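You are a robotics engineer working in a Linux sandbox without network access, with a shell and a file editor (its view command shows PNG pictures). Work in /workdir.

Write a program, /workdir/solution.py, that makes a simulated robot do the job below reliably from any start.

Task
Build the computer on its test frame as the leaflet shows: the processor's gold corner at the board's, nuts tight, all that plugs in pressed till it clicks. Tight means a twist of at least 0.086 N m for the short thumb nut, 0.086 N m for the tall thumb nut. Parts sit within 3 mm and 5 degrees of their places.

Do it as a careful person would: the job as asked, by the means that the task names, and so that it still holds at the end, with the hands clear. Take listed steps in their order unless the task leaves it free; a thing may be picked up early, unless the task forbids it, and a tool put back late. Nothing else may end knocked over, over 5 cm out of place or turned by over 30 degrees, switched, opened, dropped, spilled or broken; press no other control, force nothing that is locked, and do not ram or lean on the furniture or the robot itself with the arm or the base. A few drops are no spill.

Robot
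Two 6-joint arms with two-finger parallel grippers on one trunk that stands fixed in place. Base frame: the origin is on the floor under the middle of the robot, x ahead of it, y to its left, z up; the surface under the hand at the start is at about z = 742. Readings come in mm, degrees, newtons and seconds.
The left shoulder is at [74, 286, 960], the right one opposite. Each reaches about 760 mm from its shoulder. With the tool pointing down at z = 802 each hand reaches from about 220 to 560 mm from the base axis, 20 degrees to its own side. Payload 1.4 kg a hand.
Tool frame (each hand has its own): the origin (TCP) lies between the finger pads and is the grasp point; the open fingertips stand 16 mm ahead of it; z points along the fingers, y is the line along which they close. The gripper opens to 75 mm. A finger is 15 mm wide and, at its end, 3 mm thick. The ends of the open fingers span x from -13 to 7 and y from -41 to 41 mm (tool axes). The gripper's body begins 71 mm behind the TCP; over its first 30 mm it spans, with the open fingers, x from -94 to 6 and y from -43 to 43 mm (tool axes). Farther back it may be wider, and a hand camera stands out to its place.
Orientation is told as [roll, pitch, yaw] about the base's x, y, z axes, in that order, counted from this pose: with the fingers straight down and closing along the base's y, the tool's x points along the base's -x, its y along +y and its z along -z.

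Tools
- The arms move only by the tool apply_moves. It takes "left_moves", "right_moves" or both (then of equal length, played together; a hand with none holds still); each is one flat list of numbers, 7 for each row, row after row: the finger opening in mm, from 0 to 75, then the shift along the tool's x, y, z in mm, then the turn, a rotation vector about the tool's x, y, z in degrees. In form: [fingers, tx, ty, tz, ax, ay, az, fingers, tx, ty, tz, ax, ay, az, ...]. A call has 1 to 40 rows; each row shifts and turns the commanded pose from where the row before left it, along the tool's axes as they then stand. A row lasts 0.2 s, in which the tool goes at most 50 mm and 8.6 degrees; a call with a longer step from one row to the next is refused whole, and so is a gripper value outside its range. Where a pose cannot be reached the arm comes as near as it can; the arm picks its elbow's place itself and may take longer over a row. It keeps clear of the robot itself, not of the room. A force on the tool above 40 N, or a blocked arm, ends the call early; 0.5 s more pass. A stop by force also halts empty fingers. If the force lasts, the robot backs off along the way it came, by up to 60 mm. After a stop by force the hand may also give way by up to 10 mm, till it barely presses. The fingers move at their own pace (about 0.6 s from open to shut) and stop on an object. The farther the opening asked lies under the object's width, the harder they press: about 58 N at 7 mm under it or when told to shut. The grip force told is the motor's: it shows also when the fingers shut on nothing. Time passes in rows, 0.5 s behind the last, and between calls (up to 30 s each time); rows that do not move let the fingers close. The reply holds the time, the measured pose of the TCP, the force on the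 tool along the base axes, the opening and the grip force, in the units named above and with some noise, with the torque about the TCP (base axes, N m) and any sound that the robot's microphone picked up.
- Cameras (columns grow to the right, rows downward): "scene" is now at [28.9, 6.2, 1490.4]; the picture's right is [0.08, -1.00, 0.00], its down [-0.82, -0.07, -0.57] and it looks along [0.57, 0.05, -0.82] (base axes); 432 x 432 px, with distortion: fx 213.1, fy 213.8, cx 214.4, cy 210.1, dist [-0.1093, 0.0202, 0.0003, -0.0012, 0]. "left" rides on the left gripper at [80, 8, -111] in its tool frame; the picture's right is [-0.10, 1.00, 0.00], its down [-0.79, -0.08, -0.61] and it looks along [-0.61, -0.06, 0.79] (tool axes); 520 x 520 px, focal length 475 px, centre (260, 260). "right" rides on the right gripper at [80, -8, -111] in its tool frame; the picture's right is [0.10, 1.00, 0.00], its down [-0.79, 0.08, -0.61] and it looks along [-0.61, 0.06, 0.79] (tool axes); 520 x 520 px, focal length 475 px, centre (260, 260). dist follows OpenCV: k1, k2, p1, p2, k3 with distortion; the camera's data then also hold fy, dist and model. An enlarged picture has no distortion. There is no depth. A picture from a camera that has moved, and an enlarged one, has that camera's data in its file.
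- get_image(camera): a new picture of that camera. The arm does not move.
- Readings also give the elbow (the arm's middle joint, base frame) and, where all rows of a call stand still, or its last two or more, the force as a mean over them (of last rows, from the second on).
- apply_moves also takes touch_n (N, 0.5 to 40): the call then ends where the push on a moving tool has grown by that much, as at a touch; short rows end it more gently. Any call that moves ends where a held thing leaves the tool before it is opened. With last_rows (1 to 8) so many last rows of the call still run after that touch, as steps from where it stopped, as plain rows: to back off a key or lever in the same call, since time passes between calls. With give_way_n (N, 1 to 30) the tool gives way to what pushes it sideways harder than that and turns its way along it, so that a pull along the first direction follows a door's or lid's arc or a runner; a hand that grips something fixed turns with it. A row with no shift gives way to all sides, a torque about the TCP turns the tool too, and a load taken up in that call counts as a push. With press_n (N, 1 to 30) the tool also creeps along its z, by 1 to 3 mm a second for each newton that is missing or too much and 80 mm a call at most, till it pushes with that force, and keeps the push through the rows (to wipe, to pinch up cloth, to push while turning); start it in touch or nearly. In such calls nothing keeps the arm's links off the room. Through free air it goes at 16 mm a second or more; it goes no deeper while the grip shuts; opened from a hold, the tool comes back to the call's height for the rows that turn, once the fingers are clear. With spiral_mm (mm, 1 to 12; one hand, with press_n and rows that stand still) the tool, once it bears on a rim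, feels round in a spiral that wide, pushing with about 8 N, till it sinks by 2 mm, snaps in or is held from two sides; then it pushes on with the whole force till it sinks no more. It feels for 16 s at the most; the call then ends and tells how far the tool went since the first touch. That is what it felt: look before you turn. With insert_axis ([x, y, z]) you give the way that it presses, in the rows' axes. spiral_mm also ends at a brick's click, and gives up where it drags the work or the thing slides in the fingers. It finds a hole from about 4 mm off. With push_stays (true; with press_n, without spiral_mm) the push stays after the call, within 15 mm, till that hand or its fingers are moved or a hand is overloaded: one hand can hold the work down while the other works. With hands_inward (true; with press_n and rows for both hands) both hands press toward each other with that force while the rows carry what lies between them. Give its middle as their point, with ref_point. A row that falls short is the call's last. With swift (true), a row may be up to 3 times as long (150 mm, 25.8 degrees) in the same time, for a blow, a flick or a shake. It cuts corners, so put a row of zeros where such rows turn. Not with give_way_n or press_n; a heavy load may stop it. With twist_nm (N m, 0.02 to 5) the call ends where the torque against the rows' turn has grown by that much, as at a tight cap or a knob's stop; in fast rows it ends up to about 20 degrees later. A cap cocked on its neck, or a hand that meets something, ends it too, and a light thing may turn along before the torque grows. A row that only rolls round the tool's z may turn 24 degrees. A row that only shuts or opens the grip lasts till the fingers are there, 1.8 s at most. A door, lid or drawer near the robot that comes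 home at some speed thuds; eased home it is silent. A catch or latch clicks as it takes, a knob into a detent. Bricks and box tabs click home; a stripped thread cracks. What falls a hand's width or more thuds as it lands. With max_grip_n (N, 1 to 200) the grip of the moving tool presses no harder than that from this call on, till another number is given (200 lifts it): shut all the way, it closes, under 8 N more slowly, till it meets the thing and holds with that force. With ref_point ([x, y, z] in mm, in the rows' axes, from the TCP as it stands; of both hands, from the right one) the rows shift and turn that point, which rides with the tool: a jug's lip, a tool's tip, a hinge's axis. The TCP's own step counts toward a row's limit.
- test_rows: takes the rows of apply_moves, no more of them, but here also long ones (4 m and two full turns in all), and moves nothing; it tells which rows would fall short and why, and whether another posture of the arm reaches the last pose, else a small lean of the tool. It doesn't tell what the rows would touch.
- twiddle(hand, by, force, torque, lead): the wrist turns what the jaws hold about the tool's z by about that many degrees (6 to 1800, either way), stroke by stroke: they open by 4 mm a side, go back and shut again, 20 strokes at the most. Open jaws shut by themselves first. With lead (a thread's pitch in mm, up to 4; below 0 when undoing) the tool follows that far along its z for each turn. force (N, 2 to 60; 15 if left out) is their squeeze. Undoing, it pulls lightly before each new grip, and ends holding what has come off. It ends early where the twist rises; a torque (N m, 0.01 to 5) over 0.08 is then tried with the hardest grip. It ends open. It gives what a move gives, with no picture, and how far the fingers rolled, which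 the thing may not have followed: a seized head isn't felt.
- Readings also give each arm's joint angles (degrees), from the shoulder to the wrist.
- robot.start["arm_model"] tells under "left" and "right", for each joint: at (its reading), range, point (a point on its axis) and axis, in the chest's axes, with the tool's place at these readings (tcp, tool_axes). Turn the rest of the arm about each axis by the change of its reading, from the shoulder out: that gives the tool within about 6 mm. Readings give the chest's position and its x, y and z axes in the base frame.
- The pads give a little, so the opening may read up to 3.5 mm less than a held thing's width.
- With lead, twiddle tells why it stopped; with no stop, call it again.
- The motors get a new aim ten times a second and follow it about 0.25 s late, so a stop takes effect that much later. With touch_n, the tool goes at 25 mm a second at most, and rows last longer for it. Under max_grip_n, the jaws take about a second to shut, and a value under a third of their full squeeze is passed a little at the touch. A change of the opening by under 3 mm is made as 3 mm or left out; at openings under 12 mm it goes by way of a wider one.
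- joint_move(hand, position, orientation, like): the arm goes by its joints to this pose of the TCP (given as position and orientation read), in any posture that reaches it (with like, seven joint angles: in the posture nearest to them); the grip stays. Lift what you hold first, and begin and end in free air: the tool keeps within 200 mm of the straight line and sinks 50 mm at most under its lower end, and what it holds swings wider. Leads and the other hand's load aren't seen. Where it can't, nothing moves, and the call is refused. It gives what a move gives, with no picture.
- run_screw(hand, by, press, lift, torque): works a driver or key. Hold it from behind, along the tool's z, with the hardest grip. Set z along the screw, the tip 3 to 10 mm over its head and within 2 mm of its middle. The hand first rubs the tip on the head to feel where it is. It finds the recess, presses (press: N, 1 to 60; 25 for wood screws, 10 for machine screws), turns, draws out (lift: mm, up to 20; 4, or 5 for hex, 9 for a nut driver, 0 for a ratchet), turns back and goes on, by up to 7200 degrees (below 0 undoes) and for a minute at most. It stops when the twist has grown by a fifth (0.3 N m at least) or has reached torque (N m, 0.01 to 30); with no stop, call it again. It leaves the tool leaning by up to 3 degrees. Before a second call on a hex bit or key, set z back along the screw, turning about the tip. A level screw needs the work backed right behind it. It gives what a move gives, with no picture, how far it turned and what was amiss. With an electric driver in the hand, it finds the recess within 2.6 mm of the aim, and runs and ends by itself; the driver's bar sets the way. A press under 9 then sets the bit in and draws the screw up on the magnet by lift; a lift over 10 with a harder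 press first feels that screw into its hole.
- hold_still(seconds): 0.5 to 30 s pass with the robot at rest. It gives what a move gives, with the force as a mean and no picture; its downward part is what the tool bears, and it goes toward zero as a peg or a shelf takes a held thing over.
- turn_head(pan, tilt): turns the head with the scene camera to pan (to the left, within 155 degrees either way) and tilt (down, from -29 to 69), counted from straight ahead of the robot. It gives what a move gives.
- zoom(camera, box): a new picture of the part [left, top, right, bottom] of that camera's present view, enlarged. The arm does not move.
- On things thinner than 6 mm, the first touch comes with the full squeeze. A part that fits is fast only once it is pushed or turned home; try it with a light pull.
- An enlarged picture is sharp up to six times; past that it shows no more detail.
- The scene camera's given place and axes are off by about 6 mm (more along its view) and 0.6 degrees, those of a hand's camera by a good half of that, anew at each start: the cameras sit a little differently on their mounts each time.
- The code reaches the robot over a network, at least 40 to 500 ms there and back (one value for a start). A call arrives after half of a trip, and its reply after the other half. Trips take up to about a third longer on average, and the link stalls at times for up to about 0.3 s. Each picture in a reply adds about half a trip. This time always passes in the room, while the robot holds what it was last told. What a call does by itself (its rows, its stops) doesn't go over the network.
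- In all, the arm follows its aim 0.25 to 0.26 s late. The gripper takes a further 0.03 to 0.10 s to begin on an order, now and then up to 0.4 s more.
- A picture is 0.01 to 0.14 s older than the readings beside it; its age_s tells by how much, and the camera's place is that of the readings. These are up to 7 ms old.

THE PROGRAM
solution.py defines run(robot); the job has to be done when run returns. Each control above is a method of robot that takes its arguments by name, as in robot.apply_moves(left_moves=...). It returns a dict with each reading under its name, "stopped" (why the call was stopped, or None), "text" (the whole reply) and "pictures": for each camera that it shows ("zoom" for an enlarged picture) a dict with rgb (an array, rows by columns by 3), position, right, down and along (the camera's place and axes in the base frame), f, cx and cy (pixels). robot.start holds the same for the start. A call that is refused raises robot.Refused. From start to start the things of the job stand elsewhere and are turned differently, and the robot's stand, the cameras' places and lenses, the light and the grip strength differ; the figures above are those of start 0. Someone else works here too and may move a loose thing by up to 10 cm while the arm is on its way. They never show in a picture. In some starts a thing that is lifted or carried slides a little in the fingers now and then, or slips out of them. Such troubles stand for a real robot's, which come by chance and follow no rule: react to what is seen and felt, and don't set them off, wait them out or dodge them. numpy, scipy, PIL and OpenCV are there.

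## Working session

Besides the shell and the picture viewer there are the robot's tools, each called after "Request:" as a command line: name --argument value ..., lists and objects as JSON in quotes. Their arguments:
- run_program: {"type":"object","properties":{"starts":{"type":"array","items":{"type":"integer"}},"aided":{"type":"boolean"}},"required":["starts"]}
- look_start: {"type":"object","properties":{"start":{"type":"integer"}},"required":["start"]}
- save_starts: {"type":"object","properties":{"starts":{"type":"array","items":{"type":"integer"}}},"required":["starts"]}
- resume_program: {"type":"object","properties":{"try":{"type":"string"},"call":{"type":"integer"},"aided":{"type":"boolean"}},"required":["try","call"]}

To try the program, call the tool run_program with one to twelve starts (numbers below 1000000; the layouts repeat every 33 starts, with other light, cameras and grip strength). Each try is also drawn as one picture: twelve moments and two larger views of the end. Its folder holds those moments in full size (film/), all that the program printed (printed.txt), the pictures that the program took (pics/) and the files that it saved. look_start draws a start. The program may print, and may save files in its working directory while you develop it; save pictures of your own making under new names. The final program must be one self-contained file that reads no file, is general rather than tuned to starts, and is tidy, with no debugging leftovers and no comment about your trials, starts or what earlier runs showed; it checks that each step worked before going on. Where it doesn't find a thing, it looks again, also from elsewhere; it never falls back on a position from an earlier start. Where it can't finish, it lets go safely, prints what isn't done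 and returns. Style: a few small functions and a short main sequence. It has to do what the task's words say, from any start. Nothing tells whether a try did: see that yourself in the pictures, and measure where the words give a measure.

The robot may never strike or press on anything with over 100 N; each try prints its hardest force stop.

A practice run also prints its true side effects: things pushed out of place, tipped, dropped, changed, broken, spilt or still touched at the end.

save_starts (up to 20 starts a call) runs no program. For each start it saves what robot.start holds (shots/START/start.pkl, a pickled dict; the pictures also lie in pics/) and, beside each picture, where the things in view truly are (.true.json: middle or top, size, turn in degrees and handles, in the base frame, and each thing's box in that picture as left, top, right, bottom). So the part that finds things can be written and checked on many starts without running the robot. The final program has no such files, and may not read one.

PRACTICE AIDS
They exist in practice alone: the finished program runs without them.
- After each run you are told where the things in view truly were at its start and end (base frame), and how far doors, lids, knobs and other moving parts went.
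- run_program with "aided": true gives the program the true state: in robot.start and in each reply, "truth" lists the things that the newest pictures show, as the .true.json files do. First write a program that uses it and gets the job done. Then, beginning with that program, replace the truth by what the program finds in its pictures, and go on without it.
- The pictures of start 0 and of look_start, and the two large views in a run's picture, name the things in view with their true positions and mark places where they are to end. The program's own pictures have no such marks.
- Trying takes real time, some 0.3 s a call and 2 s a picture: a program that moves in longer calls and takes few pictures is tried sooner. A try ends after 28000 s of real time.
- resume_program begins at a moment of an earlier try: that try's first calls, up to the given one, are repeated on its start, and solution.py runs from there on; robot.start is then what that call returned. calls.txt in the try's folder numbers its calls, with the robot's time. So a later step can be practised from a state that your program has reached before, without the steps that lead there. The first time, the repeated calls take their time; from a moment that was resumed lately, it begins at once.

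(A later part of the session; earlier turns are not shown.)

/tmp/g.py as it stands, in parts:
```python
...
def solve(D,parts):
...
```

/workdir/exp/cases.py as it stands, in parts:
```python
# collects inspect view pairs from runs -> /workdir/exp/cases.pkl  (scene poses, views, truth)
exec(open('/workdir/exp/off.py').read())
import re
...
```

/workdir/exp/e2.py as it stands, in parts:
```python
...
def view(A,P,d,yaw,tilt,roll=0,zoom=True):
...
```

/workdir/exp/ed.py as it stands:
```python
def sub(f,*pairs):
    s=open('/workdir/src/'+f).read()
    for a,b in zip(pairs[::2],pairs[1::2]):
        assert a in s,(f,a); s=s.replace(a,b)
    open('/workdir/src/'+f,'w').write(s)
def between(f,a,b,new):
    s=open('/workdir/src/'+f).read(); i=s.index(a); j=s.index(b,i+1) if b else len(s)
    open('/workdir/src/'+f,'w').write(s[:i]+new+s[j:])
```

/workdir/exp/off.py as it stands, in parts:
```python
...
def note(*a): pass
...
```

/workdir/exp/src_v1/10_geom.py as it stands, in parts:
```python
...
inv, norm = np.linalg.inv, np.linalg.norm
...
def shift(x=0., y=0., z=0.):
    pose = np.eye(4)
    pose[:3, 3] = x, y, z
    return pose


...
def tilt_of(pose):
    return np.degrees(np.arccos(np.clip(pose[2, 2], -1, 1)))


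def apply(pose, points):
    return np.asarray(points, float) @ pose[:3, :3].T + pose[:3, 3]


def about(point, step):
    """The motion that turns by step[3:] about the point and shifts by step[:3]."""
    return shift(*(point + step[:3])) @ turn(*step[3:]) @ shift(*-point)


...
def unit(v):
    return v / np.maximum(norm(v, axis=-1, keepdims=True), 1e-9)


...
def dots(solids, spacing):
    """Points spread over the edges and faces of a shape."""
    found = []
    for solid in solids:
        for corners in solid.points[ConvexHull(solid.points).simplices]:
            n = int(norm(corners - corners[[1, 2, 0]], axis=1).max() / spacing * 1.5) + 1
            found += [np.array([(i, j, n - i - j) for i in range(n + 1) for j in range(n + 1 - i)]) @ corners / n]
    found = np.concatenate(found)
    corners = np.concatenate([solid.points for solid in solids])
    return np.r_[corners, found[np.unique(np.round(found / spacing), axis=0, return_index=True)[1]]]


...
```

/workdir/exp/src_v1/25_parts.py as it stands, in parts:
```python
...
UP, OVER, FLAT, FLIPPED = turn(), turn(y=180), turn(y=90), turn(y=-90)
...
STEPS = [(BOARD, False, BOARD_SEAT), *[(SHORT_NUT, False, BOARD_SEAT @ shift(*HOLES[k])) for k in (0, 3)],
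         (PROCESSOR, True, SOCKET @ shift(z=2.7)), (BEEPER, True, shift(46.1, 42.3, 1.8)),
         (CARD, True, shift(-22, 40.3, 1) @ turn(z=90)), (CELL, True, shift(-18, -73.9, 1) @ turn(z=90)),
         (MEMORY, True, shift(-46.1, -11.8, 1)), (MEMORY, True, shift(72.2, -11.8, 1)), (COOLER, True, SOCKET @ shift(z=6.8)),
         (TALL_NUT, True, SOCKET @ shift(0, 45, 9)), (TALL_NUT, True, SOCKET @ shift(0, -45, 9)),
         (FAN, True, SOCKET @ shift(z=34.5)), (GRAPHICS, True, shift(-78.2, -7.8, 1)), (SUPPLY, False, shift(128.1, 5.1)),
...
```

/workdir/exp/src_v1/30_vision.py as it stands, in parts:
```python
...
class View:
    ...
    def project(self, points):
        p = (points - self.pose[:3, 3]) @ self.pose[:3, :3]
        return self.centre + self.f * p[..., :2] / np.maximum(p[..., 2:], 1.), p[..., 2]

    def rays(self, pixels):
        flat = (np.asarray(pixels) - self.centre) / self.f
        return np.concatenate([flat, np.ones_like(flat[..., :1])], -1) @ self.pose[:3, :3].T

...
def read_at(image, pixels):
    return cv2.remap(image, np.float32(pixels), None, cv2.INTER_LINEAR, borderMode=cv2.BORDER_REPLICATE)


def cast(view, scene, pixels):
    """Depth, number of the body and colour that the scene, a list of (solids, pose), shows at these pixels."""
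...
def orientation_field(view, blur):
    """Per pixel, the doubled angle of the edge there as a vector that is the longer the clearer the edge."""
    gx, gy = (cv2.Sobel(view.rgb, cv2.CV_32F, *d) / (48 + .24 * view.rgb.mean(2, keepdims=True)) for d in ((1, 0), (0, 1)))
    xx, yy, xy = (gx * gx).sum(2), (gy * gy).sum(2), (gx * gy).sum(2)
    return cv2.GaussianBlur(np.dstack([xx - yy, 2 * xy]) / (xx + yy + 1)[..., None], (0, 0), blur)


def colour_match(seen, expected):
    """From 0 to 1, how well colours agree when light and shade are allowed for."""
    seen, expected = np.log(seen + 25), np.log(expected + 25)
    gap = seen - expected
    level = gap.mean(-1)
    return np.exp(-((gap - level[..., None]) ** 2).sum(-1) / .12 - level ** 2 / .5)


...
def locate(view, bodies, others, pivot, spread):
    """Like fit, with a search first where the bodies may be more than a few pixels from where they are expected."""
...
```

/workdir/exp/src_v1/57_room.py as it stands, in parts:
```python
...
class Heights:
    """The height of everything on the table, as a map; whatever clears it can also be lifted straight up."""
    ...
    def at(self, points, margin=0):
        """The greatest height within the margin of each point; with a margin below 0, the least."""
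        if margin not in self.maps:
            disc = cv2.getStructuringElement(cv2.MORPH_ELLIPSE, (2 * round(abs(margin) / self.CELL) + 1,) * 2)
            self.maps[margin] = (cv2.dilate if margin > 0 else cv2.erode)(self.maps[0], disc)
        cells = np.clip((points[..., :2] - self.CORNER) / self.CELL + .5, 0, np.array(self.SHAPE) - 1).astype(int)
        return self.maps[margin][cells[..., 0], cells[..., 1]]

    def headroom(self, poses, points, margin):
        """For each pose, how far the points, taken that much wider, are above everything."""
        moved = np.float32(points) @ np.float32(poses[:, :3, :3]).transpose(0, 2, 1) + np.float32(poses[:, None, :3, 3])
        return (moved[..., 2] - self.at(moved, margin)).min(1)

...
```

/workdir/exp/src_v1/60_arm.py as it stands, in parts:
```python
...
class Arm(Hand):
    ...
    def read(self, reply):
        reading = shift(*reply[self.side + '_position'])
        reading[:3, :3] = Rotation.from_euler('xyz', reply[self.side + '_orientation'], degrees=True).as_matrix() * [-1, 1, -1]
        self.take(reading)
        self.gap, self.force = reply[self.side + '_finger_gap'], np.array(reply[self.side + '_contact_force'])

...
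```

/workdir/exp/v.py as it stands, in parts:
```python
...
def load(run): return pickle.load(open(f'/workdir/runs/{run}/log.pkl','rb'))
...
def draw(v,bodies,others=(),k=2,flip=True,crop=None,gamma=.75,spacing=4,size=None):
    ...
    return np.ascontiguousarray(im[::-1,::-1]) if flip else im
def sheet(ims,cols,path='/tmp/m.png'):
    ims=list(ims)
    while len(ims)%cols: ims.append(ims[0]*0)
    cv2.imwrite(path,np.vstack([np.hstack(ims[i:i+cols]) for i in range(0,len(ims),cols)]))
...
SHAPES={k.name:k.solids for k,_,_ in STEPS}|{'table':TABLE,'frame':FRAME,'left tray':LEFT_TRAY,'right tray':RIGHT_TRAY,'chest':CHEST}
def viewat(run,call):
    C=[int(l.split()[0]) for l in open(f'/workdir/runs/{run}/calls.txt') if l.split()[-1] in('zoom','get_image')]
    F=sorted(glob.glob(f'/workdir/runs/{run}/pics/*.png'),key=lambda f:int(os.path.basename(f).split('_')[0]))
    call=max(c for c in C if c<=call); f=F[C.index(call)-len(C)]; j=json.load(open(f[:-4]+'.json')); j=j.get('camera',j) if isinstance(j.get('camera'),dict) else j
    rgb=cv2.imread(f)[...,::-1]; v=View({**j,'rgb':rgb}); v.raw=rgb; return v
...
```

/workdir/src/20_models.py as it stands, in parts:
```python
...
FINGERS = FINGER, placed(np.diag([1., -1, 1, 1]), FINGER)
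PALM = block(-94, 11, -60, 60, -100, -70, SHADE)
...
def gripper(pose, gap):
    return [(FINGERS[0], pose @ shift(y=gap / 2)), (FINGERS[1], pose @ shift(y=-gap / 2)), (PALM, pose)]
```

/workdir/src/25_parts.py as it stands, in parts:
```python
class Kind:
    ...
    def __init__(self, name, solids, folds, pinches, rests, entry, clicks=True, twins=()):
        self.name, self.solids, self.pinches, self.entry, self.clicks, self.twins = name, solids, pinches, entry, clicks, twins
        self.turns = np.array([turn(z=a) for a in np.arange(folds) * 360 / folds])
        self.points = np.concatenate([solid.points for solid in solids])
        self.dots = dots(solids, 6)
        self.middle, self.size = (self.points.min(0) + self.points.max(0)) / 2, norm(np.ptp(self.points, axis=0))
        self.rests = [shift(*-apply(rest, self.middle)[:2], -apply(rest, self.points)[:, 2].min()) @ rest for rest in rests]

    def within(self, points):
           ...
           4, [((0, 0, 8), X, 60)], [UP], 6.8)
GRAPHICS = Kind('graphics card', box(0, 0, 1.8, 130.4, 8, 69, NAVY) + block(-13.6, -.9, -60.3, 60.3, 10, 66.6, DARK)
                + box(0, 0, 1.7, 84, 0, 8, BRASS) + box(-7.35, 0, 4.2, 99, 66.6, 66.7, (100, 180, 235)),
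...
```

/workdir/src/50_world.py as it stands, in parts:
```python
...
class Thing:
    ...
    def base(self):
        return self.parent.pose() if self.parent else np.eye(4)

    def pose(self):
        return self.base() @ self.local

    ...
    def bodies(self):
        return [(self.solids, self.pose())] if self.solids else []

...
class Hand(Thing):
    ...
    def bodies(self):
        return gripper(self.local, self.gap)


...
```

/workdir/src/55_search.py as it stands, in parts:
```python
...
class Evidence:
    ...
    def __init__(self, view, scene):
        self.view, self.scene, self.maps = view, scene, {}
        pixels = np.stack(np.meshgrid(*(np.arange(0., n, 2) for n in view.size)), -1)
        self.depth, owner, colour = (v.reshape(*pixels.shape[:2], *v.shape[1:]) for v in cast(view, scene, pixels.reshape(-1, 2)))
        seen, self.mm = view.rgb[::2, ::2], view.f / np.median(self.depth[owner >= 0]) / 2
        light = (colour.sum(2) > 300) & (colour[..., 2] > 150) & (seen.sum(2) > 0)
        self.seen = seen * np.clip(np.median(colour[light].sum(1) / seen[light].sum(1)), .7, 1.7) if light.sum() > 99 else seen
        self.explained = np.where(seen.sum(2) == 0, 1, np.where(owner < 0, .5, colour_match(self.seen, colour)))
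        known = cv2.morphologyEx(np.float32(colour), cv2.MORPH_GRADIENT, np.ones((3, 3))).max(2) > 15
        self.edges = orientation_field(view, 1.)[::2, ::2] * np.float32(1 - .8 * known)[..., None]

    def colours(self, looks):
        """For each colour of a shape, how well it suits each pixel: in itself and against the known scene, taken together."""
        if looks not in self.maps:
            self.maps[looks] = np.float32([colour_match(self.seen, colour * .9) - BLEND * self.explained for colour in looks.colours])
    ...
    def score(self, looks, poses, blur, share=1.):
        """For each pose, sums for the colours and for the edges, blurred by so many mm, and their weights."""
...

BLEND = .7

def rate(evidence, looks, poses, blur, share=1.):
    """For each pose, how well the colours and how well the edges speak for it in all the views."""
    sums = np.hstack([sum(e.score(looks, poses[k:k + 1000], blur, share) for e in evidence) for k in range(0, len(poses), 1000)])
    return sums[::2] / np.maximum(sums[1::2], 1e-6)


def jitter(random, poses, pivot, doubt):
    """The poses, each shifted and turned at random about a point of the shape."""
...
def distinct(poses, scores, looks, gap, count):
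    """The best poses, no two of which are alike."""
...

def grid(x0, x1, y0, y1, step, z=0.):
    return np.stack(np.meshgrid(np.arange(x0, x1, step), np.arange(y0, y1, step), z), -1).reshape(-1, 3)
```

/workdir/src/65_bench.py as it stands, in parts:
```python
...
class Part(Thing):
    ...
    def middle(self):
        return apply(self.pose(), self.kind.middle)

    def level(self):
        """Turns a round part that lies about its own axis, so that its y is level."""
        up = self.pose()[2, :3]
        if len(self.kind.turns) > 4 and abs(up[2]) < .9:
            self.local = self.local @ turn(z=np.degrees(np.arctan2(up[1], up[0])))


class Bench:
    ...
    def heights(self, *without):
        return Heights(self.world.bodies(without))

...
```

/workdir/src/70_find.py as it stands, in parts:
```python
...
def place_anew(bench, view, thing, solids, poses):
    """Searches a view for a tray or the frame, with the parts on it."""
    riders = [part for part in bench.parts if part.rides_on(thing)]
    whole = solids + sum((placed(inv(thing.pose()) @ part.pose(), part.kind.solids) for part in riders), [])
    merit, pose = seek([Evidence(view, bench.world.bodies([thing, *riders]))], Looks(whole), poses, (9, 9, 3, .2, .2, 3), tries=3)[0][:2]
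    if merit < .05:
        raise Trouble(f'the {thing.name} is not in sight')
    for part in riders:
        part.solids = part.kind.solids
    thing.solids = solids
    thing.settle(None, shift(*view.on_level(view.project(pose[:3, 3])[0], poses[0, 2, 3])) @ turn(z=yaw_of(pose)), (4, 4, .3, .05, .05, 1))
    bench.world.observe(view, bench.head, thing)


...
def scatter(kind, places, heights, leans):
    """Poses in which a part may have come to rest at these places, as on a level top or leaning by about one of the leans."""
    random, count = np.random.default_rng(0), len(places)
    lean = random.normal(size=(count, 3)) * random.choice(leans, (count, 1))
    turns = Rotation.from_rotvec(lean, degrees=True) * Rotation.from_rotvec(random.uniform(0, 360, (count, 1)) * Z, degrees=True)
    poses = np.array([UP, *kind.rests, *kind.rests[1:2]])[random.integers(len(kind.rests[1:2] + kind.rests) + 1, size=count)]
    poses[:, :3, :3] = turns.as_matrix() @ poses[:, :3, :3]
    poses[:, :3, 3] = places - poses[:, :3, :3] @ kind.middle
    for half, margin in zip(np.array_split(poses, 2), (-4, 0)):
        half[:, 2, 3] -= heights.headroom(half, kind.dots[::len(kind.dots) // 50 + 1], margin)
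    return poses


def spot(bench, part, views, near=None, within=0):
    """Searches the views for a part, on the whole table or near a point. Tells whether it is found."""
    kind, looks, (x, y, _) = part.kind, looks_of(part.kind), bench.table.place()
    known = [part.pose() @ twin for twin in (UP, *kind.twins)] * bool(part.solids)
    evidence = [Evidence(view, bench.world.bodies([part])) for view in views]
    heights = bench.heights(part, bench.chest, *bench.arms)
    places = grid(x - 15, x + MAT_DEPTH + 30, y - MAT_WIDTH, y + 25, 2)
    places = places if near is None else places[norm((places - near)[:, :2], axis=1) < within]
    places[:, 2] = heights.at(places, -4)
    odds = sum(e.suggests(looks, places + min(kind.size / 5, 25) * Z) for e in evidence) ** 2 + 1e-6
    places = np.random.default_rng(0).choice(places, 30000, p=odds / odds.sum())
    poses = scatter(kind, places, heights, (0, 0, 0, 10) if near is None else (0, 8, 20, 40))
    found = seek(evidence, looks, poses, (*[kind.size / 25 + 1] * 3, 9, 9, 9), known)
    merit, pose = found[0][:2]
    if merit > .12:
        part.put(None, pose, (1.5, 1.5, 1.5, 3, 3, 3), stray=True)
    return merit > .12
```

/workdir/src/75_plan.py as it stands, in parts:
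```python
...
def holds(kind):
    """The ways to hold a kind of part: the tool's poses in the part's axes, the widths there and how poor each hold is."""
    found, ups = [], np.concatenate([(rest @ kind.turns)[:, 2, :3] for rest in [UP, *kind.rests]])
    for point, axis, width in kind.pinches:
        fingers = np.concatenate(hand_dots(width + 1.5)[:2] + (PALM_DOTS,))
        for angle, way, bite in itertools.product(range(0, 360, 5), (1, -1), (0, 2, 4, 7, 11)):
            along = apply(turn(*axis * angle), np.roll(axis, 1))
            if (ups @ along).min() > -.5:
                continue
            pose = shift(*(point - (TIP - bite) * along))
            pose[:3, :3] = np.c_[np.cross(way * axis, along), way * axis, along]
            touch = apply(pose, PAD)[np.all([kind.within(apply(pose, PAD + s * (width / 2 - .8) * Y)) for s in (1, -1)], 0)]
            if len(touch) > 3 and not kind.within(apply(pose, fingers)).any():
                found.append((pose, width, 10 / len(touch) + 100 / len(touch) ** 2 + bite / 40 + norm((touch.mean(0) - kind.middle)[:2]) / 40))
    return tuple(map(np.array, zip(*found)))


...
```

```bash
cd /workdir; cat > exp/t_spot.py <<'E'
exec(open('/workdir/exp/off.py').read())
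if os.environ.get('X'): exec(os.environ['X'])
CASES=pickle.load(open('/workdir/exp/cases.pkl','rb'))
_seek=seek
def seek(*a,**k):
    global FOUND
    FOUND=_seek(*a,**k); return FOUND
KINDS={k.name:k for k,_,_ in STEPS}
def setup(o):
    class Fake: start=globals()['start'](0)
    b=Bench(Fake()); used=[]; kind=KINDS[o['kind']]; views=[]
    for c,cam in zip(o['calls'],o['cams']): v=viewat(o['run'],c); v.pose=cam; views.append(v)
    A=np.zeros((3,3)); r=np.zeros(3)
    for v in views:
        d=unit(v.rays(v.size/2)); M=np.eye(3)-np.outer(d,d); A+=M; r+=M@v.pose[:3,3]
    near=np.linalg.solve(A,r)
    if kind.size>100 and o['truth']:
        t=min(o['truth'],key=lambda t:norm(near-t['centre'])); near=np.array(t['centre'])+[4,-3,0] if norm(near-t['centre'])<70 else near
    for n,P in o['poses']:
        t=next(t for t in b.world.things if t.name==n and t not in used); used.append(t); t.parent=None; t.local=P@(shift(6.6) if n=='graphics card' else UP); t.solids=SHAPES[n]
    part=min((p for p in b.parts if p.kind is kind),key=lambda p:norm(p.middle()-near) if p.solids else 40); part.solids=None
    return b,part,views,near
ims=[]
for n,o in enumerate(CASES):
    if str(n) not in sys.argv[1:]: continue
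    b,part,views,near=setup(o); hands=iter(o['hands']); _E=Evidence
    class Evidence(_E):
        def __init__(s,view,scene): _E.__init__(s,view,[x for x in scene if x[0] is not PALM and x[0] not in FINGERS]+[x for P,g in next(hands) for x in gripper(P,g)])
    FOUND=[]; t=time.time(); ok=spot(b,part,views,near,22+part.kind.size/6); Evidence=_E
    P=FOUND[0][1]; m=apply(P,part.kind.middle); tr=min(o['truth'] or [dict(centre=[0,0,0],tilt=0)],key=lambda t:norm(m-t['centre']))
    rival=next((f for f in FOUND if norm(apply(f[1],part.kind.middle)-m)>4 or f[1][:3,2]@P[:3,2]<.95),(0,0,0,0,0))
    print(n,part.name[:6],'%.0fs'%(time.time()-t),'m%.2f c%.2f e%.2f s%.2f | %.2f c%.2f e%.2f s%.2f'%(FOUND[0][0],*FOUND[0][2:],rival[0],*rival[2:]),'err',(m-tr['centre']).round(0),'tilt %.0f/%d'%(tilt_of(P),tr['tilt']),'aim %.0f'%norm(near-tr['centre']),flush=True)
    for v in views: ims.append(draw(v,[(part.kind.solids,P)],size=200,spacing=8)); cv2.putText(ims[-1],str(n),(2,14),0,.5,(0,255,255),2)
sheet(ims,8,os.environ.get('O','/tmp/m.png'))
E
export OMP_NUM_THREADS=1; (O=/tmp/a.png python exp/t_spot.py 0 1 2 3 4 5 6 7 8 20 21 22 23 24 28 29 30 31 > /tmp/a.txt 2>&1 &  O=/tmp/b.png python exp/t_spot.py 41 42 43 46 47 48 49 50 53 54 56 58 59 62 71 72 73 78 > /tmp/b.txt 2>&1; wait); cat /tmp/a.txt /tmp/b.txt
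```

```text
0 short  1s m0.50 c0.61 e0.30 s0.56 | 0.10 c0.40 e0.16 s0.18 err [5. 0. 1.] tilt 90/90 aim 15
1 short  1s m0.66 c0.55 e0.50 s0.63 | 0.15 c0.52 e0.25 s0.20 err [5. 1. 0.] tilt 180/180 aim 6
2 beeper 2s m0.62 c0.65 e0.40 s0.59 | 0.60 c0.59 e0.47 s0.56 err [568. 184. 747.] tilt 89/0 aim 956
3 finned 2s m0.10 c0.25 e0.32 s0.17 | 0.09 c0.09 e0.31 s0.22 err [  7.  11. -12.] tilt 80/0 aim 5
4 tall t 2s m0.65 c0.74 e0.46 s0.54 | 0.18 c0.56 e0.23 s0.23 err [4. 2. 0.] tilt 85/85 aim 5
5 tall t 2s m0.04 c-0.05 e0.27 s0.16 | 0.02 c-0.10 e0.24 s0.16 err [-67. -20.  21.] tilt 52/0 aim 52
6 cooler 2s m0.34 c0.62 e0.31 s0.36 | 0.11 c0.54 e0.15 s0.16 err [ 6. -0. -0.] tilt 1/0 aim 22
7 power  2s m0.50 c0.34 e0.43 s0.65 | 0.27 c0.27 e0.30 s0.47 err [ 5.  1. -0.] tilt 0/0 aim 91
8 power  2s m0.53 c0.40 e0.43 s0.64 | 0.28 c0.35 e0.31 s0.44 err [ 5.  1. -0.] tilt 0/0 aim 84
20 short  1s m0.48 c0.49 e0.36 s0.56 | 0.13 c0.45 e0.22 s0.20 err [-0.  0.  1.] tilt 90/90 aim 4
21 short  2s m0.52 c0.48 e0.46 s0.55 | 0.17 c0.51 e0.31 s0.21 err [ 0. -1.  0.] tilt 90/90 aim 5
22 finned 2s m0.10 c0.10 e0.23 s0.29 | 0.08 c0.06 e0.24 s0.26 err [ -2. -16.  -1.] tilt 136/0 aim 5
23 finned 2s m0.14 c0.14 e0.34 s0.29 | 0.09 c0.09 e0.30 s0.24 err [8. 1. 6.] tilt 78/0 aim 5
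24 finned 2s m0.11 c0.09 e0.31 s0.28 | 0.11 c0.14 e0.35 s0.23 err [15. -7. -1.] tilt 80/0 aim 5
28 tall t 2s m0.91 c0.68 e0.45 s0.80 | 0.23 c0.51 e0.17 s0.33 err [ 1. -1.  0.] tilt 0/0 aim 6
29 tall t 2s m0.86 c0.78 e0.48 s0.68 | 0.17 c0.48 e0.27 s0.23 err [0. 0. 1.] tilt 85/85 aim 5
30 cooler 2s m0.37 c0.49 e0.36 s0.44 | 0.10 c0.46 e0.20 s0.15 err [ 428. -331.  755.] tilt 1/0 aim 937
31 power  2s m0.95 c0.52 e0.52 s0.91 | 0.46 c0.43 e0.32 s0.61 err [ 1. -1.  0.] tilt 1/0 aim 5
41 short  2s m0.62 c0.53 e0.45 s0.63 | 0.11 c0.43 e0.18 s0.19 err [6. 3. 0.] tilt 91/90 aim 10
42 short  2s m0.49 c0.61 e0.41 s0.48 | 0.09 c0.62 e0.16 s0.12 err [7. 3. 0.] tilt 90/90 aim 10
43 proces 2s m0.08 c0.19 e0.17 s0.23 | 0.08 c0.18 e0.18 s0.22 err [ -35. -188.   42.] tilt 131/0 aim 197
46 beeper 2s m0.48 c0.70 e0.27 s0.50 | 0.34 c0.67 e0.30 s0.35 err [429. 193. 751.] tilt 128/0 aim 889
47 short  1s m0.38 c0.47 e0.24 s0.53 | 0.11 c0.38 e0.23 s0.19 err [-16.  -0.   1.] tilt 89/90 aim 19
48 short  1s m0.60 c0.65 e0.40 s0.57 | 0.12 c0.54 e0.14 s0.17 err [-14.  -2.   2.] tilt 90/90 aim 17
49 proces 2s m0.32 c0.30 e0.40 s0.45 | 0.12 c0.24 e0.26 s0.25 err [-14.  -1.   0.] tilt 22/22 aim 30
50 proces 2s m0.16 c0.14 e0.10 s0.66 | 0.06 c0.10 e0.11 s0.26 err [ -43. -147.    4.] tilt 173/22 aim 167
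53 beeper 1s m0.76 c0.66 e0.47 s0.67 | 0.31 c0.68 e0.27 s0.33 err [-13.  -1.  -0.] tilt 90/90 aim 20
54 finned 2s m0.10 c0.08 e0.28 s0.28 | 0.08 c0.07 e0.35 s0.20 err [-5.  8. -3.] tilt 81/0 aim 5
56 finned 2s m0.09 c0.11 e0.37 s0.19 | 0.07 c0.04 e0.32 s0.19 err [-5. 10. -6.] tilt 79/0 aim 5
58 tall t 2s m0.76 c0.67 e0.47 s0.67 | 0.21 c0.55 e0.25 s0.27 err [-14.  -2.   1.] tilt 85/85 aim 18
59 tall t 2s m0.25 c0.56 e0.32 s0.28 | 0.11 c0.50 e0.14 s0.17 err [-15.  -2.   0.] tilt 83/85 aim 20
62 power  2s m0.97 c0.62 e0.50 s0.86 | 0.25 c0.55 e0.27 s0.31 err [-8. -3.  0.] tilt 1/0 aim 72
71 aerial 2s m0.47 c0.71 e0.41 s0.42 | 0.37 c0.69 e0.35 s0.36 err [-23.  -7.  13.] tilt 96/91 aim 5
72 aerial 2s m0.69 c0.74 e0.48 s0.57 | 0.31 c0.53 e0.29 s0.37 err [-6. -4.  5.] tilt 1/1 aim 7
73 aerial 2s m0.37 c0.26 e0.32 s0.64 | 0.31 c0.31 e0.26 s0.54 err [-214.  121.  -45.] tilt 90/0 aim 214
78 aerial 2s m0.09 c0.31 e0.12 s0.21 | 0.07 c0.39 e0.02 s0.17 err [ -86. -109.   -0.] tilt 13/0 aim 116
```

```bash
cd /workdir; python - <<'E'
exec(open('exp/ed.py').read())
sub('55_search.py',"""        self.edges = orientation_field(view, 1.)[::2, ::2] * np.float32(1 - .8 * known)[..., None]
""","""        self.edges = orientation_field(view, 1.)[::2, ::2] * np.float32(1 - .8 * known)[..., None]
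        stripes = (norm(cv2.GaussianBlur(self.edges, (0, 0), max(2 * self.mm, 3)), axis=2) / STRIPES) ** 4
        self.edges, self.explained = self.edges / (1 + stripes[..., None]), self.explained / (1 + stripes)
        self.seen += (cv2.GaussianBlur(self.seen, (0, 0), 1.2 * self.mm) - self.seen) * (stripes / (1 + stripes))[..., None]
""","BLEND = .7","BLEND, STRIPES = .7, .35")
E
export OMP_NUM_THREADS=1; (O=/tmp/a.png python exp/t_spot.py 3 22 23 24 25 54 55 56 > /tmp/a.txt 2>&1 &  O=/tmp/b.png python exp/t_spot.py 2 46 59 71 73 50 7 62 > /tmp/b.txt 2>&1; wait); cat /tmp/a.txt /tmp/b.txt; python -c "
import cv2,numpy as np
cv2.imwrite('/tmp/m.png',np.vstack([cv2.imread('/tmp/a.png'),cv2.imread('/tmp/b.png')]))"
```

```text
3 finned 2s m0.29 c0.40 e0.15 s0.53 | 0.13 c0.38 e0.05 s0.29 err [ 5. -0.  2.] tilt 0/0 aim 5
22 finned 2s m0.14 c0.38 e0.08 s0.31 | 0.12 c0.40 e0.04 s0.27 err [-1.  0.  1.] tilt 4/0 aim 5
23 finned 2s m0.17 c0.47 e0.04 s0.33 | 0.13 c0.52 e0.04 s0.23 err [  1. -21. -18.] tilt 26/0 aim 5
24 finned 2s m0.16 c0.43 e0.02 s0.36 | 0.12 c0.55 e0.04 s0.21 err [ -4. -19. -16.] tilt 29/0 aim 5
25 finned 2s m0.13 c0.39 e0.05 s0.30 | 0.09 c0.46 e0.10 s0.17 err [ 0. -3. -8.] tilt 12/0 aim 5
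54 finned 2s m0.13 c0.48 e0.02 s0.27 | 0.12 c0.45 e0.05 s0.24 err [  1.  -6. -18.] tilt 19/0 aim 5
55 finned 2s m0.15 c0.43 e0.02 s0.34 | 0.15 c0.43 e0.05 s0.31 err [ -4.  -2. -18.] tilt 12/0 aim 5
56 finned 2s m0.22 c0.46 e0.04 s0.44 | 0.12 c0.51 e0.01 s0.22 err [ -7.  -5. -17.] tilt 1/0 aim 5
2 beeper 2s m0.60 c0.60 e0.47 s0.56 | 0.59 c0.61 e0.41 s0.59 err [568. 184. 748.] tilt 90/0 aim 956
7 power  2s m0.50 c0.38 e0.39 s0.65 | 0.31 c0.35 e0.27 s0.49 err [ 5.  1. -0.] tilt 0/0 aim 91
46 beeper 2s m0.47 c0.71 e0.30 s0.47 | 0.37 c0.74 e0.31 s0.35 err [429. 193. 751.] tilt 128/0 aim 889
50 proces 2s m0.10 c0.11 e0.06 s0.55 | 0.05 c0.07 e0.08 s0.32 err [ -46. -149.    5.] tilt 180/22 aim 167
59 tall t 1s m0.36 c0.56 e0.31 s0.42 | 0.09 c0.50 e0.13 s0.15 err [-15.  -2.   2.] tilt 86/85 aim 20
62 power  2s m0.96 c0.64 e0.47 s0.86 | 0.27 c0.47 e0.23 s0.39 err [-8. -3.  0.] tilt 1/0 aim 72
71 aerial 2s m0.43 c0.68 e0.30 s0.43 | 0.41 c0.63 e0.33 s0.43 err [  4. -10.  10.] tilt 94/91 aim 5
73 aerial 2s m0.33 c0.37 e0.19 s0.59 | 0.32 c0.28 e0.24 s0.62 err [-195.  124.  -46.] tilt 90/0 aim 214
```

View /tmp/m.png

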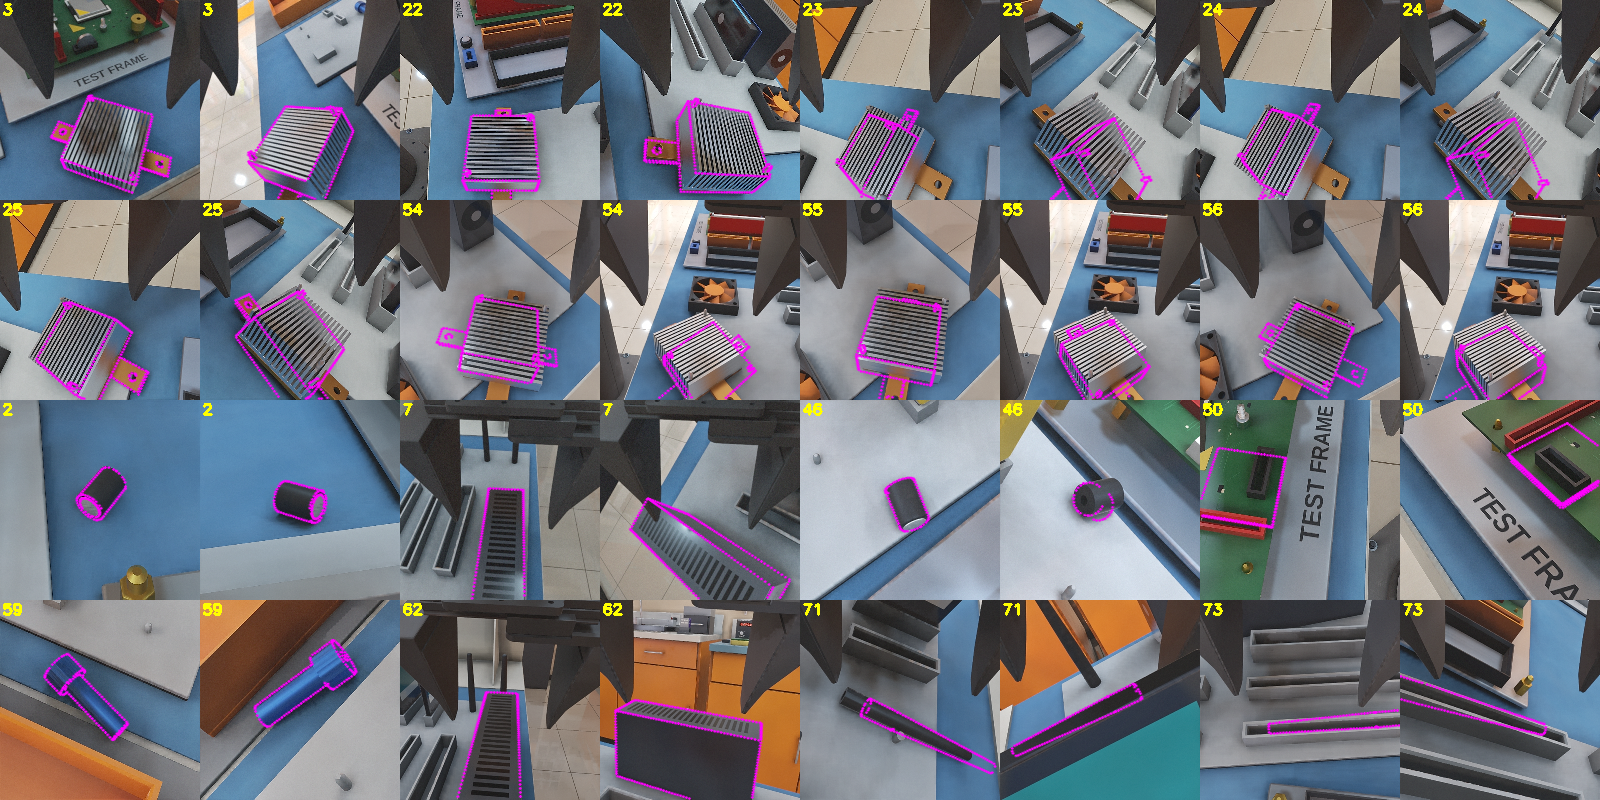

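```bash
cd /workdir; python - <<'E'
exec(open('exp/ed.py').read())
sub('55_search.py',"""        self.explained = np.where(seen.sum(2) == 0, 1, np.where(owner < 0, .5, colour_match(self.seen, colour)))
""","""        points = view.pose[:3, 3] + view.rays(pixels) * self.depth[..., None]
        shade = Heights([body for body in scene if body[0] not in (PALM, *FINGERS)]).at(points, 6) > points[..., 2] + 3
        match = np.maximum(colour_match(self.seen, colour), shade * colour_match(self.seen, colour * .35))
        self.explained = np.where(seen.sum(2) == 0, 1, np.where(owner < 0, .5, match))
""")
between('55_search.py','def seek(','def grid(','''def seek(evidence, looks, poses, doubt, unlikely, known=(), tries=6):
    """Improves the best of many poses by trial, then fits them and the known ones to the edges. Gives (merit, pose), best first.

    unlikely gives a penalty for each of some poses."""
    random, found = np.random.default_rng(0), []
    for level, (fine, count) in enumerate(((1, 150), (.6, 60), (.35, 25), (.2, tries))):
        scores = rate(evidence, looks, poses, fine * looks.size / 30, 1 if level else .35).sum(0) - unlikely(poses)
        best = distinct(poses, scores, looks, looks.size / 12 + doubt[0] * (count == tries), count)
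        poses = np.r_[best, jitter(random, np.repeat(best, 3000 // count, 0), looks.middle, fine * np.array(doubt))]
    for pose in [*known, *best]:
        spread, supports, sums = np.diag(np.square(doubt)) / 4, [], 0
        for e in evidence:
            pivot = apply(pose, looks.middle)
            motion, information, support = locate(e.view, [(looks.solids, pose)], e.scene, pivot, spread)
            pose, spread = about(pivot, motion) @ pose, inv(information) + np.diag([2] * 3 + [.1] * 3)
            supports, sums = supports + list(support), sums + e.score(looks, pose[None], looks.size / 100)[:, 0]
        merit = (sums[::2] / np.maximum(sums[1::2], 1e-6)).sum() - unlikely(pose[None])[0]
        found.append((merit * sum(supports) / (len(supports) + 5), pose, *(sums[::2] / np.maximum(sums[1::2], 1e-6)), sum(supports) / (len(supports) + 5)))
    return sorted(found, key=lambda f: -f[0])


def favour(view, scene, solids, pose, other):
    """How much better the colours in a view suit a shape in the other pose, at each pixel where the two poses differ."""
    corners = view.project(apply(pose, np.concatenate([solid.box for solid in solids])))[0].clip(0, view.size - 1)
    pixels = np.stack(np.meshgrid(*np.linspace(corners.min(0), corners.max(0), 40).T), -1)
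    (_, owner, first), (_, _, second) = (cast(view, [(solids, p), *scene], pixels.reshape(-1, 2)) for p in (pose, other))
    seen, differ = read_at(view.rgb, pixels).reshape(-1, 3), (owner == 0) & (norm(first - second, axis=1) > 80)
    return list((colour_match(seen, second) - colour_match(seen, first))[differ])


''')
sub('70_find.py',"(9, 9, 3, .2, .2, 3), tries=3)[0][:2]","(9, 9, 3, .2, .2, 3), lambda _: [0], tries=3)[0][:2]",
"    known = [part.pose() @ twin for twin in (UP, *kind.twins)] * bool(part.solids)\n","",
"""    found = seek(evidence, looks, poses, (*[kind.size / 25 + 1] * 3, 9, 9, 9), known)
""","""    found = seek(evidence, looks, poses, (*[kind.size / 25 + 1] * 3, 9, 9, 9), unlikely, [part.pose()] * bool(part.solids))
""",
"""    places = grid(x - 15,""","""
    def unlikely(poses):
        sunk, afloat = (sign * heights.headroom(poses, kind.feet, 4 * sign) for sign in (-1, 1))
        return ((np.maximum(sunk, afloat) - 2).clip(0) / 10) ** 2

    places = grid(x - 15,""","kind.dots[::len(kind.dots) // 50 + 1]","kind.feet")
sub('25_parts.py',"        self.dots = dots(solids, 6)\n","""        self.dots = dots(solids, 6)
        corners = self.points[ConvexHull(self.points).vertices]
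        self.feet = np.r_[corners[::len(corners) // 24 + 1], self.dots[::len(self.dots) // 30 + 1]]
""")
sub('65_bench.py',"    def level(self):","""    def turn_round(self, views, margin):
        \"\"\"Corrects the part's pose if its colours show that it is the other way round. Tells whether they do.\"\"\"
        scene, pose = self.world.bodies([self]), self.pose()
        for twin in self.kind.twins:
            votes = sum((favour(view, scene, self.solids, pose, pose @ twin) for view in views), [])
            note('  twin', len(votes), sum(votes) / (len(votes) + 20))
            if sum(votes) / (len(votes) + 20) > margin:
                self.local, margin = inv(self.base()) @ pose @ twin, sum(votes) / (len(votes) + 20)
        return not np.allclose(pose, self.pose())

    def level(self):""")
s=open('exp/t_spot.py').read()
s=s.replace("    P=FOUND[0][1];","    P=FOUND[0][1]; tw=[round(sum(v)/(len(v)+20),2) for v in [sum((favour(w,b.world.bodies([part]),part.kind.solids,P,P@t) for w in views),[]) for t in part.kind.twins]];").replace(",flush=True",",tw,flush=True")
open('exp/t_spot.py','w').write(s)
E
export OMP_NUM_THREADS=1; (O=/tmp/a.png python exp/t_spot.py 3 22 23 24 25 54 55 56 > /tmp/a.txt 2>&1 &  O=/tmp/b.png python exp/t_spot.py 2 46 59 71 73 49 53 47 > /tmp/b.txt 2>&1; wait); cat /tmp/a.txt /tmp/b.txt | sed 's/np.float..//g'
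```

```text
3 finned 2s m0.30 c0.40 e0.17 s0.53 | 0.08 c0.42 e0.05 s0.17 err [ 5. -0.  2.] tilt 0/0 aim 5 []
22 finned 2s m0.28 c0.39 e0.14 s0.53 | 0.05 c0.38 e-0.02 s0.14 err [-1. -1.  1.] tilt 0/0 aim 5 []
23 finned 2s m0.11 c0.34 e0.09 s0.27 | 0.08 c0.31 e0.07 s0.21 err [18.  2. 10.] tilt 89/0 aim 5 []
24 finned 2s m0.16 c0.36 e0.07 s0.37 | 0.10 c0.32 e0.08 s0.26 err [ 1. -0. -1.] tilt 5/0 aim 5 []
25 finned 2s m0.27 c0.39 e0.13 s0.52 | 0.09 c0.29 e0.10 s0.24 err [ 1. -1.  0.] tilt 0/0 aim 5 []
54 finned 2s m0.24 c0.41 e0.12 s0.46 | 0.09 c0.49 e0.03 s0.17 err [-9. -3.  1.] tilt 0/0 aim 5 []
55 finned 2s m0.21 c0.41 e0.09 s0.41 | 0.07 c0.37 e0.01 s0.18 err [-9. -2.  0.] tilt 2/0 aim 5 []
56 finned 2s m0.24 c0.42 e0.13 s0.44 | 0.06 c0.46 e0.01 s0.13 err [-9. -3.  2.] tilt 0/0 aim 5 []
2 beeper 2s m0.67 c0.63 e0.50 s0.60 | 0.65 c0.63 e0.57 s0.55 err [568. 184. 747.] tilt 89/0 aim 956 [(0.24)]
46 beeper 2s m0.51 c0.60 e0.45 s0.48 | 0.32 c0.65 e0.29 s0.34 err [429. 191. 753.] tilt 87/0 aim 889 [(-0.56)]
47 short  2s m0.58 c0.53 e0.45 s0.59 | 0.10 c0.41 e0.23 s0.18 err [-16.   0.   2.] tilt 89/90 aim 19 []
49 proces 2s m0.31 c0.32 e0.36 s0.45 | 0.07 c0.22 e0.18 s0.20 err [-14.  -0.   0.] tilt 22/22 aim 30 [(-0.36), (-0.38), (-0.42)]
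53 beeper 2s m0.83 c0.65 e0.58 s0.68 | 0.32 c0.69 e0.33 s0.32 err [-14.  -2.  -1.] tilt 90/90 aim 20 [(-0.69)]
59 tall t 2s m0.36 c0.55 e0.32 s0.42 | 0.10 c0.50 e0.15 s0.18 err [-15.  -2.   2.] tilt 86/85 aim 20 []
71 aerial 2s m0.28 c0.53 e0.30 s0.33 | 0.26 c0.69 e0.25 s0.28 err [-10.  -2.   1.] tilt 82/91 aim 5 []
73 aerial 2s m0.15 c0.24 e0.23 s0.31 | 0.11 c0.16 e0.20 s0.31 err [-217.  130.  -22.] tilt 109/0 aim 214 []
```

```bash
cd /workdir; python - <<'E'
exec(open('exp/ed.py').read())
sub('55_search.py',"    return sums[::2] / np.maximum(sums[1::2], 1e-6)\n\n","    return sums[0] / (sums[1].mean() + 1e-6) + sums[2] / (sums[3] + 1e-6)\n\n",
"1 if level else .35).sum(0) - unlikely","1 if level else .35) - unlikely")
sub('70_find.py',"        return ((np.maximum(sunk, afloat) - 2).clip(0) / 10) ** 2\n","""        level = (poses[:, 2, :3] @ kind.ups.T).max(1)
        return ((np.maximum(sunk, afloat) - 2).clip(0) / 10) ** 2 + .12 * (1 - level.clip(0) ** 12)
""")
sub('25_parts.py',"        self.rests = [","        self.ups = np.concatenate([(rest @ self.turns)[:, 2, :3] for rest in [UP, *rests]])\n        self.rests = [")
sub('75_plan.py',"    found, ups = [], np.concatenate([(rest @ kind.turns)[:, 2, :3] for rest in [UP, *kind.rests]])\n","    found = []\n","(ups @ along)","(kind.ups @ along)")
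E
export OMP_NUM_THREADS=1; (O=/tmp/a.png python exp/t_spot.py 3 22 23 24 25 26 27 54 55 56 57 0 1 4 6 7 20 21 28 29 30 > /tmp/a.txt 2>&1 &  O=/tmp/b.png python exp/t_spot.py 2 46 59 71 73 49 53 47 5 43 50 51 78 79 72 41 42 48 58 62 > /tmp/b.txt 2>&1; wait); cat /tmp/a.txt /tmp/b.txt | sed 's/np.float..//g' | cut -c1-105
```

```text
0 short  2s m0.58 c0.62 e0.43 s0.56 | 0.05 c0.46 e0.06 s0.09 err [ 5. -0.  1.] tilt 90/90 aim 15 []
1 short  2s m0.67 c0.53 e0.49 s0.65 | 0.14 c0.37 e0.34 s0.29 err [5. 1. 0.] tilt 180/180 aim 6 []
3 finned 2s m0.30 c0.40 e0.17 s0.53 | 0.12 c0.32 e0.05 s0.34 err [ 5. -0.  2.] tilt 0/0 aim 5 []
4 tall t 2s m0.69 c0.74 e0.43 s0.59 | 0.08 c0.46 e0.13 s0.16 err [4. 2. 0.] tilt 85/85 aim 5 []
6 cooler 2s m0.37 c0.64 e0.34 s0.38 | 0.10 c0.53 e0.18 s0.14 err [ 6. -1. -1.] tilt 0/0 aim 22 []
7 power  2s m0.48 c0.37 e0.40 s0.63 | 0.28 c0.30 e0.28 s0.48 err [ 5.  1. -1.] tilt 1/0 aim 91 []
20 short  2s m0.56 c0.54 e0.45 s0.56 | 0.10 c0.49 e0.14 s0.16 err [-1.  1.  1.] tilt 90/90 aim 4 []
21 short  2s m0.51 c0.53 e0.49 s0.51 | 0.14 c0.46 e0.30 s0.21 err [ 0. -1.  1.] tilt 90/90 aim 5 []
22 finned 2s m0.28 c0.39 e0.14 s0.53 | 0.08 c0.31 e0.01 s0.25 err [-1. -1.  1.] tilt 0/0 aim 5 []
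23 finned 2s m0.19 c0.39 e0.09 s0.40 | 0.08 c0.28 e0.10 s0.21 err [ 0. -1. -0.] tilt 2/0 aim 5 []
24 finned 2s m0.26 c0.38 e0.12 s0.52 | 0.07 c0.26 e0.10 s0.20 err [ 1. -1.  1.] tilt 0/0 aim 5 []
25 finned 2s m0.27 c0.38 e0.13 s0.52 | 0.07 c0.28 e-0.00 s0.26 err [ 1. -1.  0.] tilt 0/0 aim 5 []
26 finned 2s m0.28 c0.38 e0.13 s0.54 | 0.06 c0.25 e0.09 s0.19 err [ 1. -1.  0.] tilt 0/0 aim 5 []
27 finned 2s m0.30 c0.41 e0.15 s0.53 | 0.05 c0.26 e0.01 s0.22 err [ 0. -2.  1.] tilt 0/0 aim 5 []
28 tall t 2s m0.92 c0.66 e0.49 s0.80 | 0.09 c0.41 e0.15 s0.16 err [ 0. -1. -0.] tilt 0/0 aim 6 []
29 tall t 2s m0.84 c0.78 e0.47 s0.68 | 0.14 c0.53 e0.26 s0.20 err [0. 0. 1.] tilt 85/85 aim 5 []
30 cooler 2s m0.40 c0.54 e0.36 s0.44 | 0.08 c0.44 e0.17 s0.14 err [ 428. -331.  754.] tilt 0/0 aim 937 []
54 finned 2s m0.24 c0.41 e0.12 s0.45 | 0.10 c0.34 e0.03 s0.27 err [-9. -3.  1.] tilt 0/0 aim 5 []
55 finned 2s m0.21 c0.41 e0.09 s0.41 | 0.12 c0.37 e0.01 s0.33 err [-9. -2.  0.] tilt 2/0 aim 5 []
56 finned 2s m0.17 c0.42 e0.10 s0.33 | 0.12 c0.38 e0.04 s0.32 err [-10.  -3.   2.] tilt 3/0 aim 5 []
57 finned 2s m0.24 c0.42 e0.14 s0.43 | 0.11 c0.42 e0.04 s0.26 err [-9. -3.  2.] tilt 0/0 aim 5 []
2 beeper 2s m0.68 c0.64 e0.56 s0.57 | 0.67 c0.66 e0.50 s0.58 err [568. 184. 747.] tilt 90/0 aim 956 [(-0.
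5 tall t 2s m0.02 c-0.06 e0.15 s0.34 | -0.00 c-0.15 e0.14 s0.29 err [-29.  13.  16.] tilt 88/0 aim 52 []
41 short  2s m0.64 c0.53 e0.49 s0.63 | 0.07 c0.42 e0.15 s0.12 err [6. 3. 0.] tilt 90/90 aim 10 []
42 short  2s m0.49 c0.60 e0.44 s0.47 | 0.09 c0.44 e0.15 s0.16 err [7. 3. 1.] tilt 90/90 aim 10 []
43 proces 2s m0.05 c0.10 e0.15 s0.20 | 0.05 c0.16 e0.11 s0.20 err [ -58. -154.    9.] tilt 2/0 aim 197 [(
46 beeper 2s m0.62 c0.64 e0.47 s0.56 | 0.39 c0.40 e0.47 s0.45 err [429. 190. 753.] tilt 90/0 aim 889 [(-0
47 short  2s m0.54 c0.54 e0.44 s0.56 | 0.08 c0.47 e0.15 s0.14 err [-16.   0.   2.] tilt 89/90 aim 19 []
48 short  2s m0.63 c0.67 e0.43 s0.57 | 0.11 c0.54 e0.13 s0.17 err [-14.  -2.   2.] tilt 90/90 aim 17 []
49 proces 2s m0.27 c0.32 e0.36 s0.45 | 0.06 c0.20 e0.19 s0.19 err [-14.  -1.   0.] tilt 21/22 aim 30 [(-0
50 proces 2s m0.10 c0.15 e0.03 s0.65 | 0.06 c0.03 e0.11 s0.42 err [ -46. -171.    8.] tilt 173/22 aim 167
51 proces 2s m0.07 c0.07 e0.13 s0.37 | 0.05 c0.10 e0.04 s0.45 err [ -42. -153.   17.] tilt 174/22 aim 167
53 beeper 2s m0.83 c0.65 e0.58 s0.69 | 0.42 c0.56 e0.38 s0.44 err [-14.  -2.  -1.] tilt 90/90 aim 20 [(-0
58 tall t 2s m0.71 c0.67 e0.44 s0.64 | 0.10 c0.44 e0.15 s0.20 err [-14.  -2.   1.] tilt 85/85 aim 18 []
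59 tall t 2s m0.38 c0.56 e0.32 s0.43 | 0.09 c0.50 e0.14 s0.15 err [-15.  -2.   2.] tilt 86/85 aim 20 []
62 power  2s m0.94 c0.62 e0.47 s0.86 | 0.39 c0.55 e0.32 s0.48 err [-8. -3.  0.] tilt 1/0 aim 72 []
71 aerial 2s m0.28 c0.60 e0.27 s0.32 | 0.26 c0.69 e0.27 s0.28 err [-8. -1. -1.] tilt 91/91 aim 5 []
72 aerial 2s m0.56 c0.64 e0.40 s0.60 | 0.28 c0.49 e0.32 s0.36 err [-6. -4.  5.] tilt 1/1 aim 7 []
73 aerial 2s m0.21 c0.14 e0.21 s0.61 | 0.11 c0.23 e0.22 s0.29 err [-206.  123.  -45.] tilt 90/0 aim 214 [
78 aerial 2s m0.05 c0.20 e0.08 s0.20 | 0.05 c0.16 e0.08 s0.22 err [-106.  -92.  -21.] tilt 94/0 aim 116 [
79 aerial 2s m0.11 c0.28 e0.04 s0.36 | 0.02 c0.17 e0.04 s0.09 err [-138. -169.  -48.] tilt 89/0 aim 247 [
```

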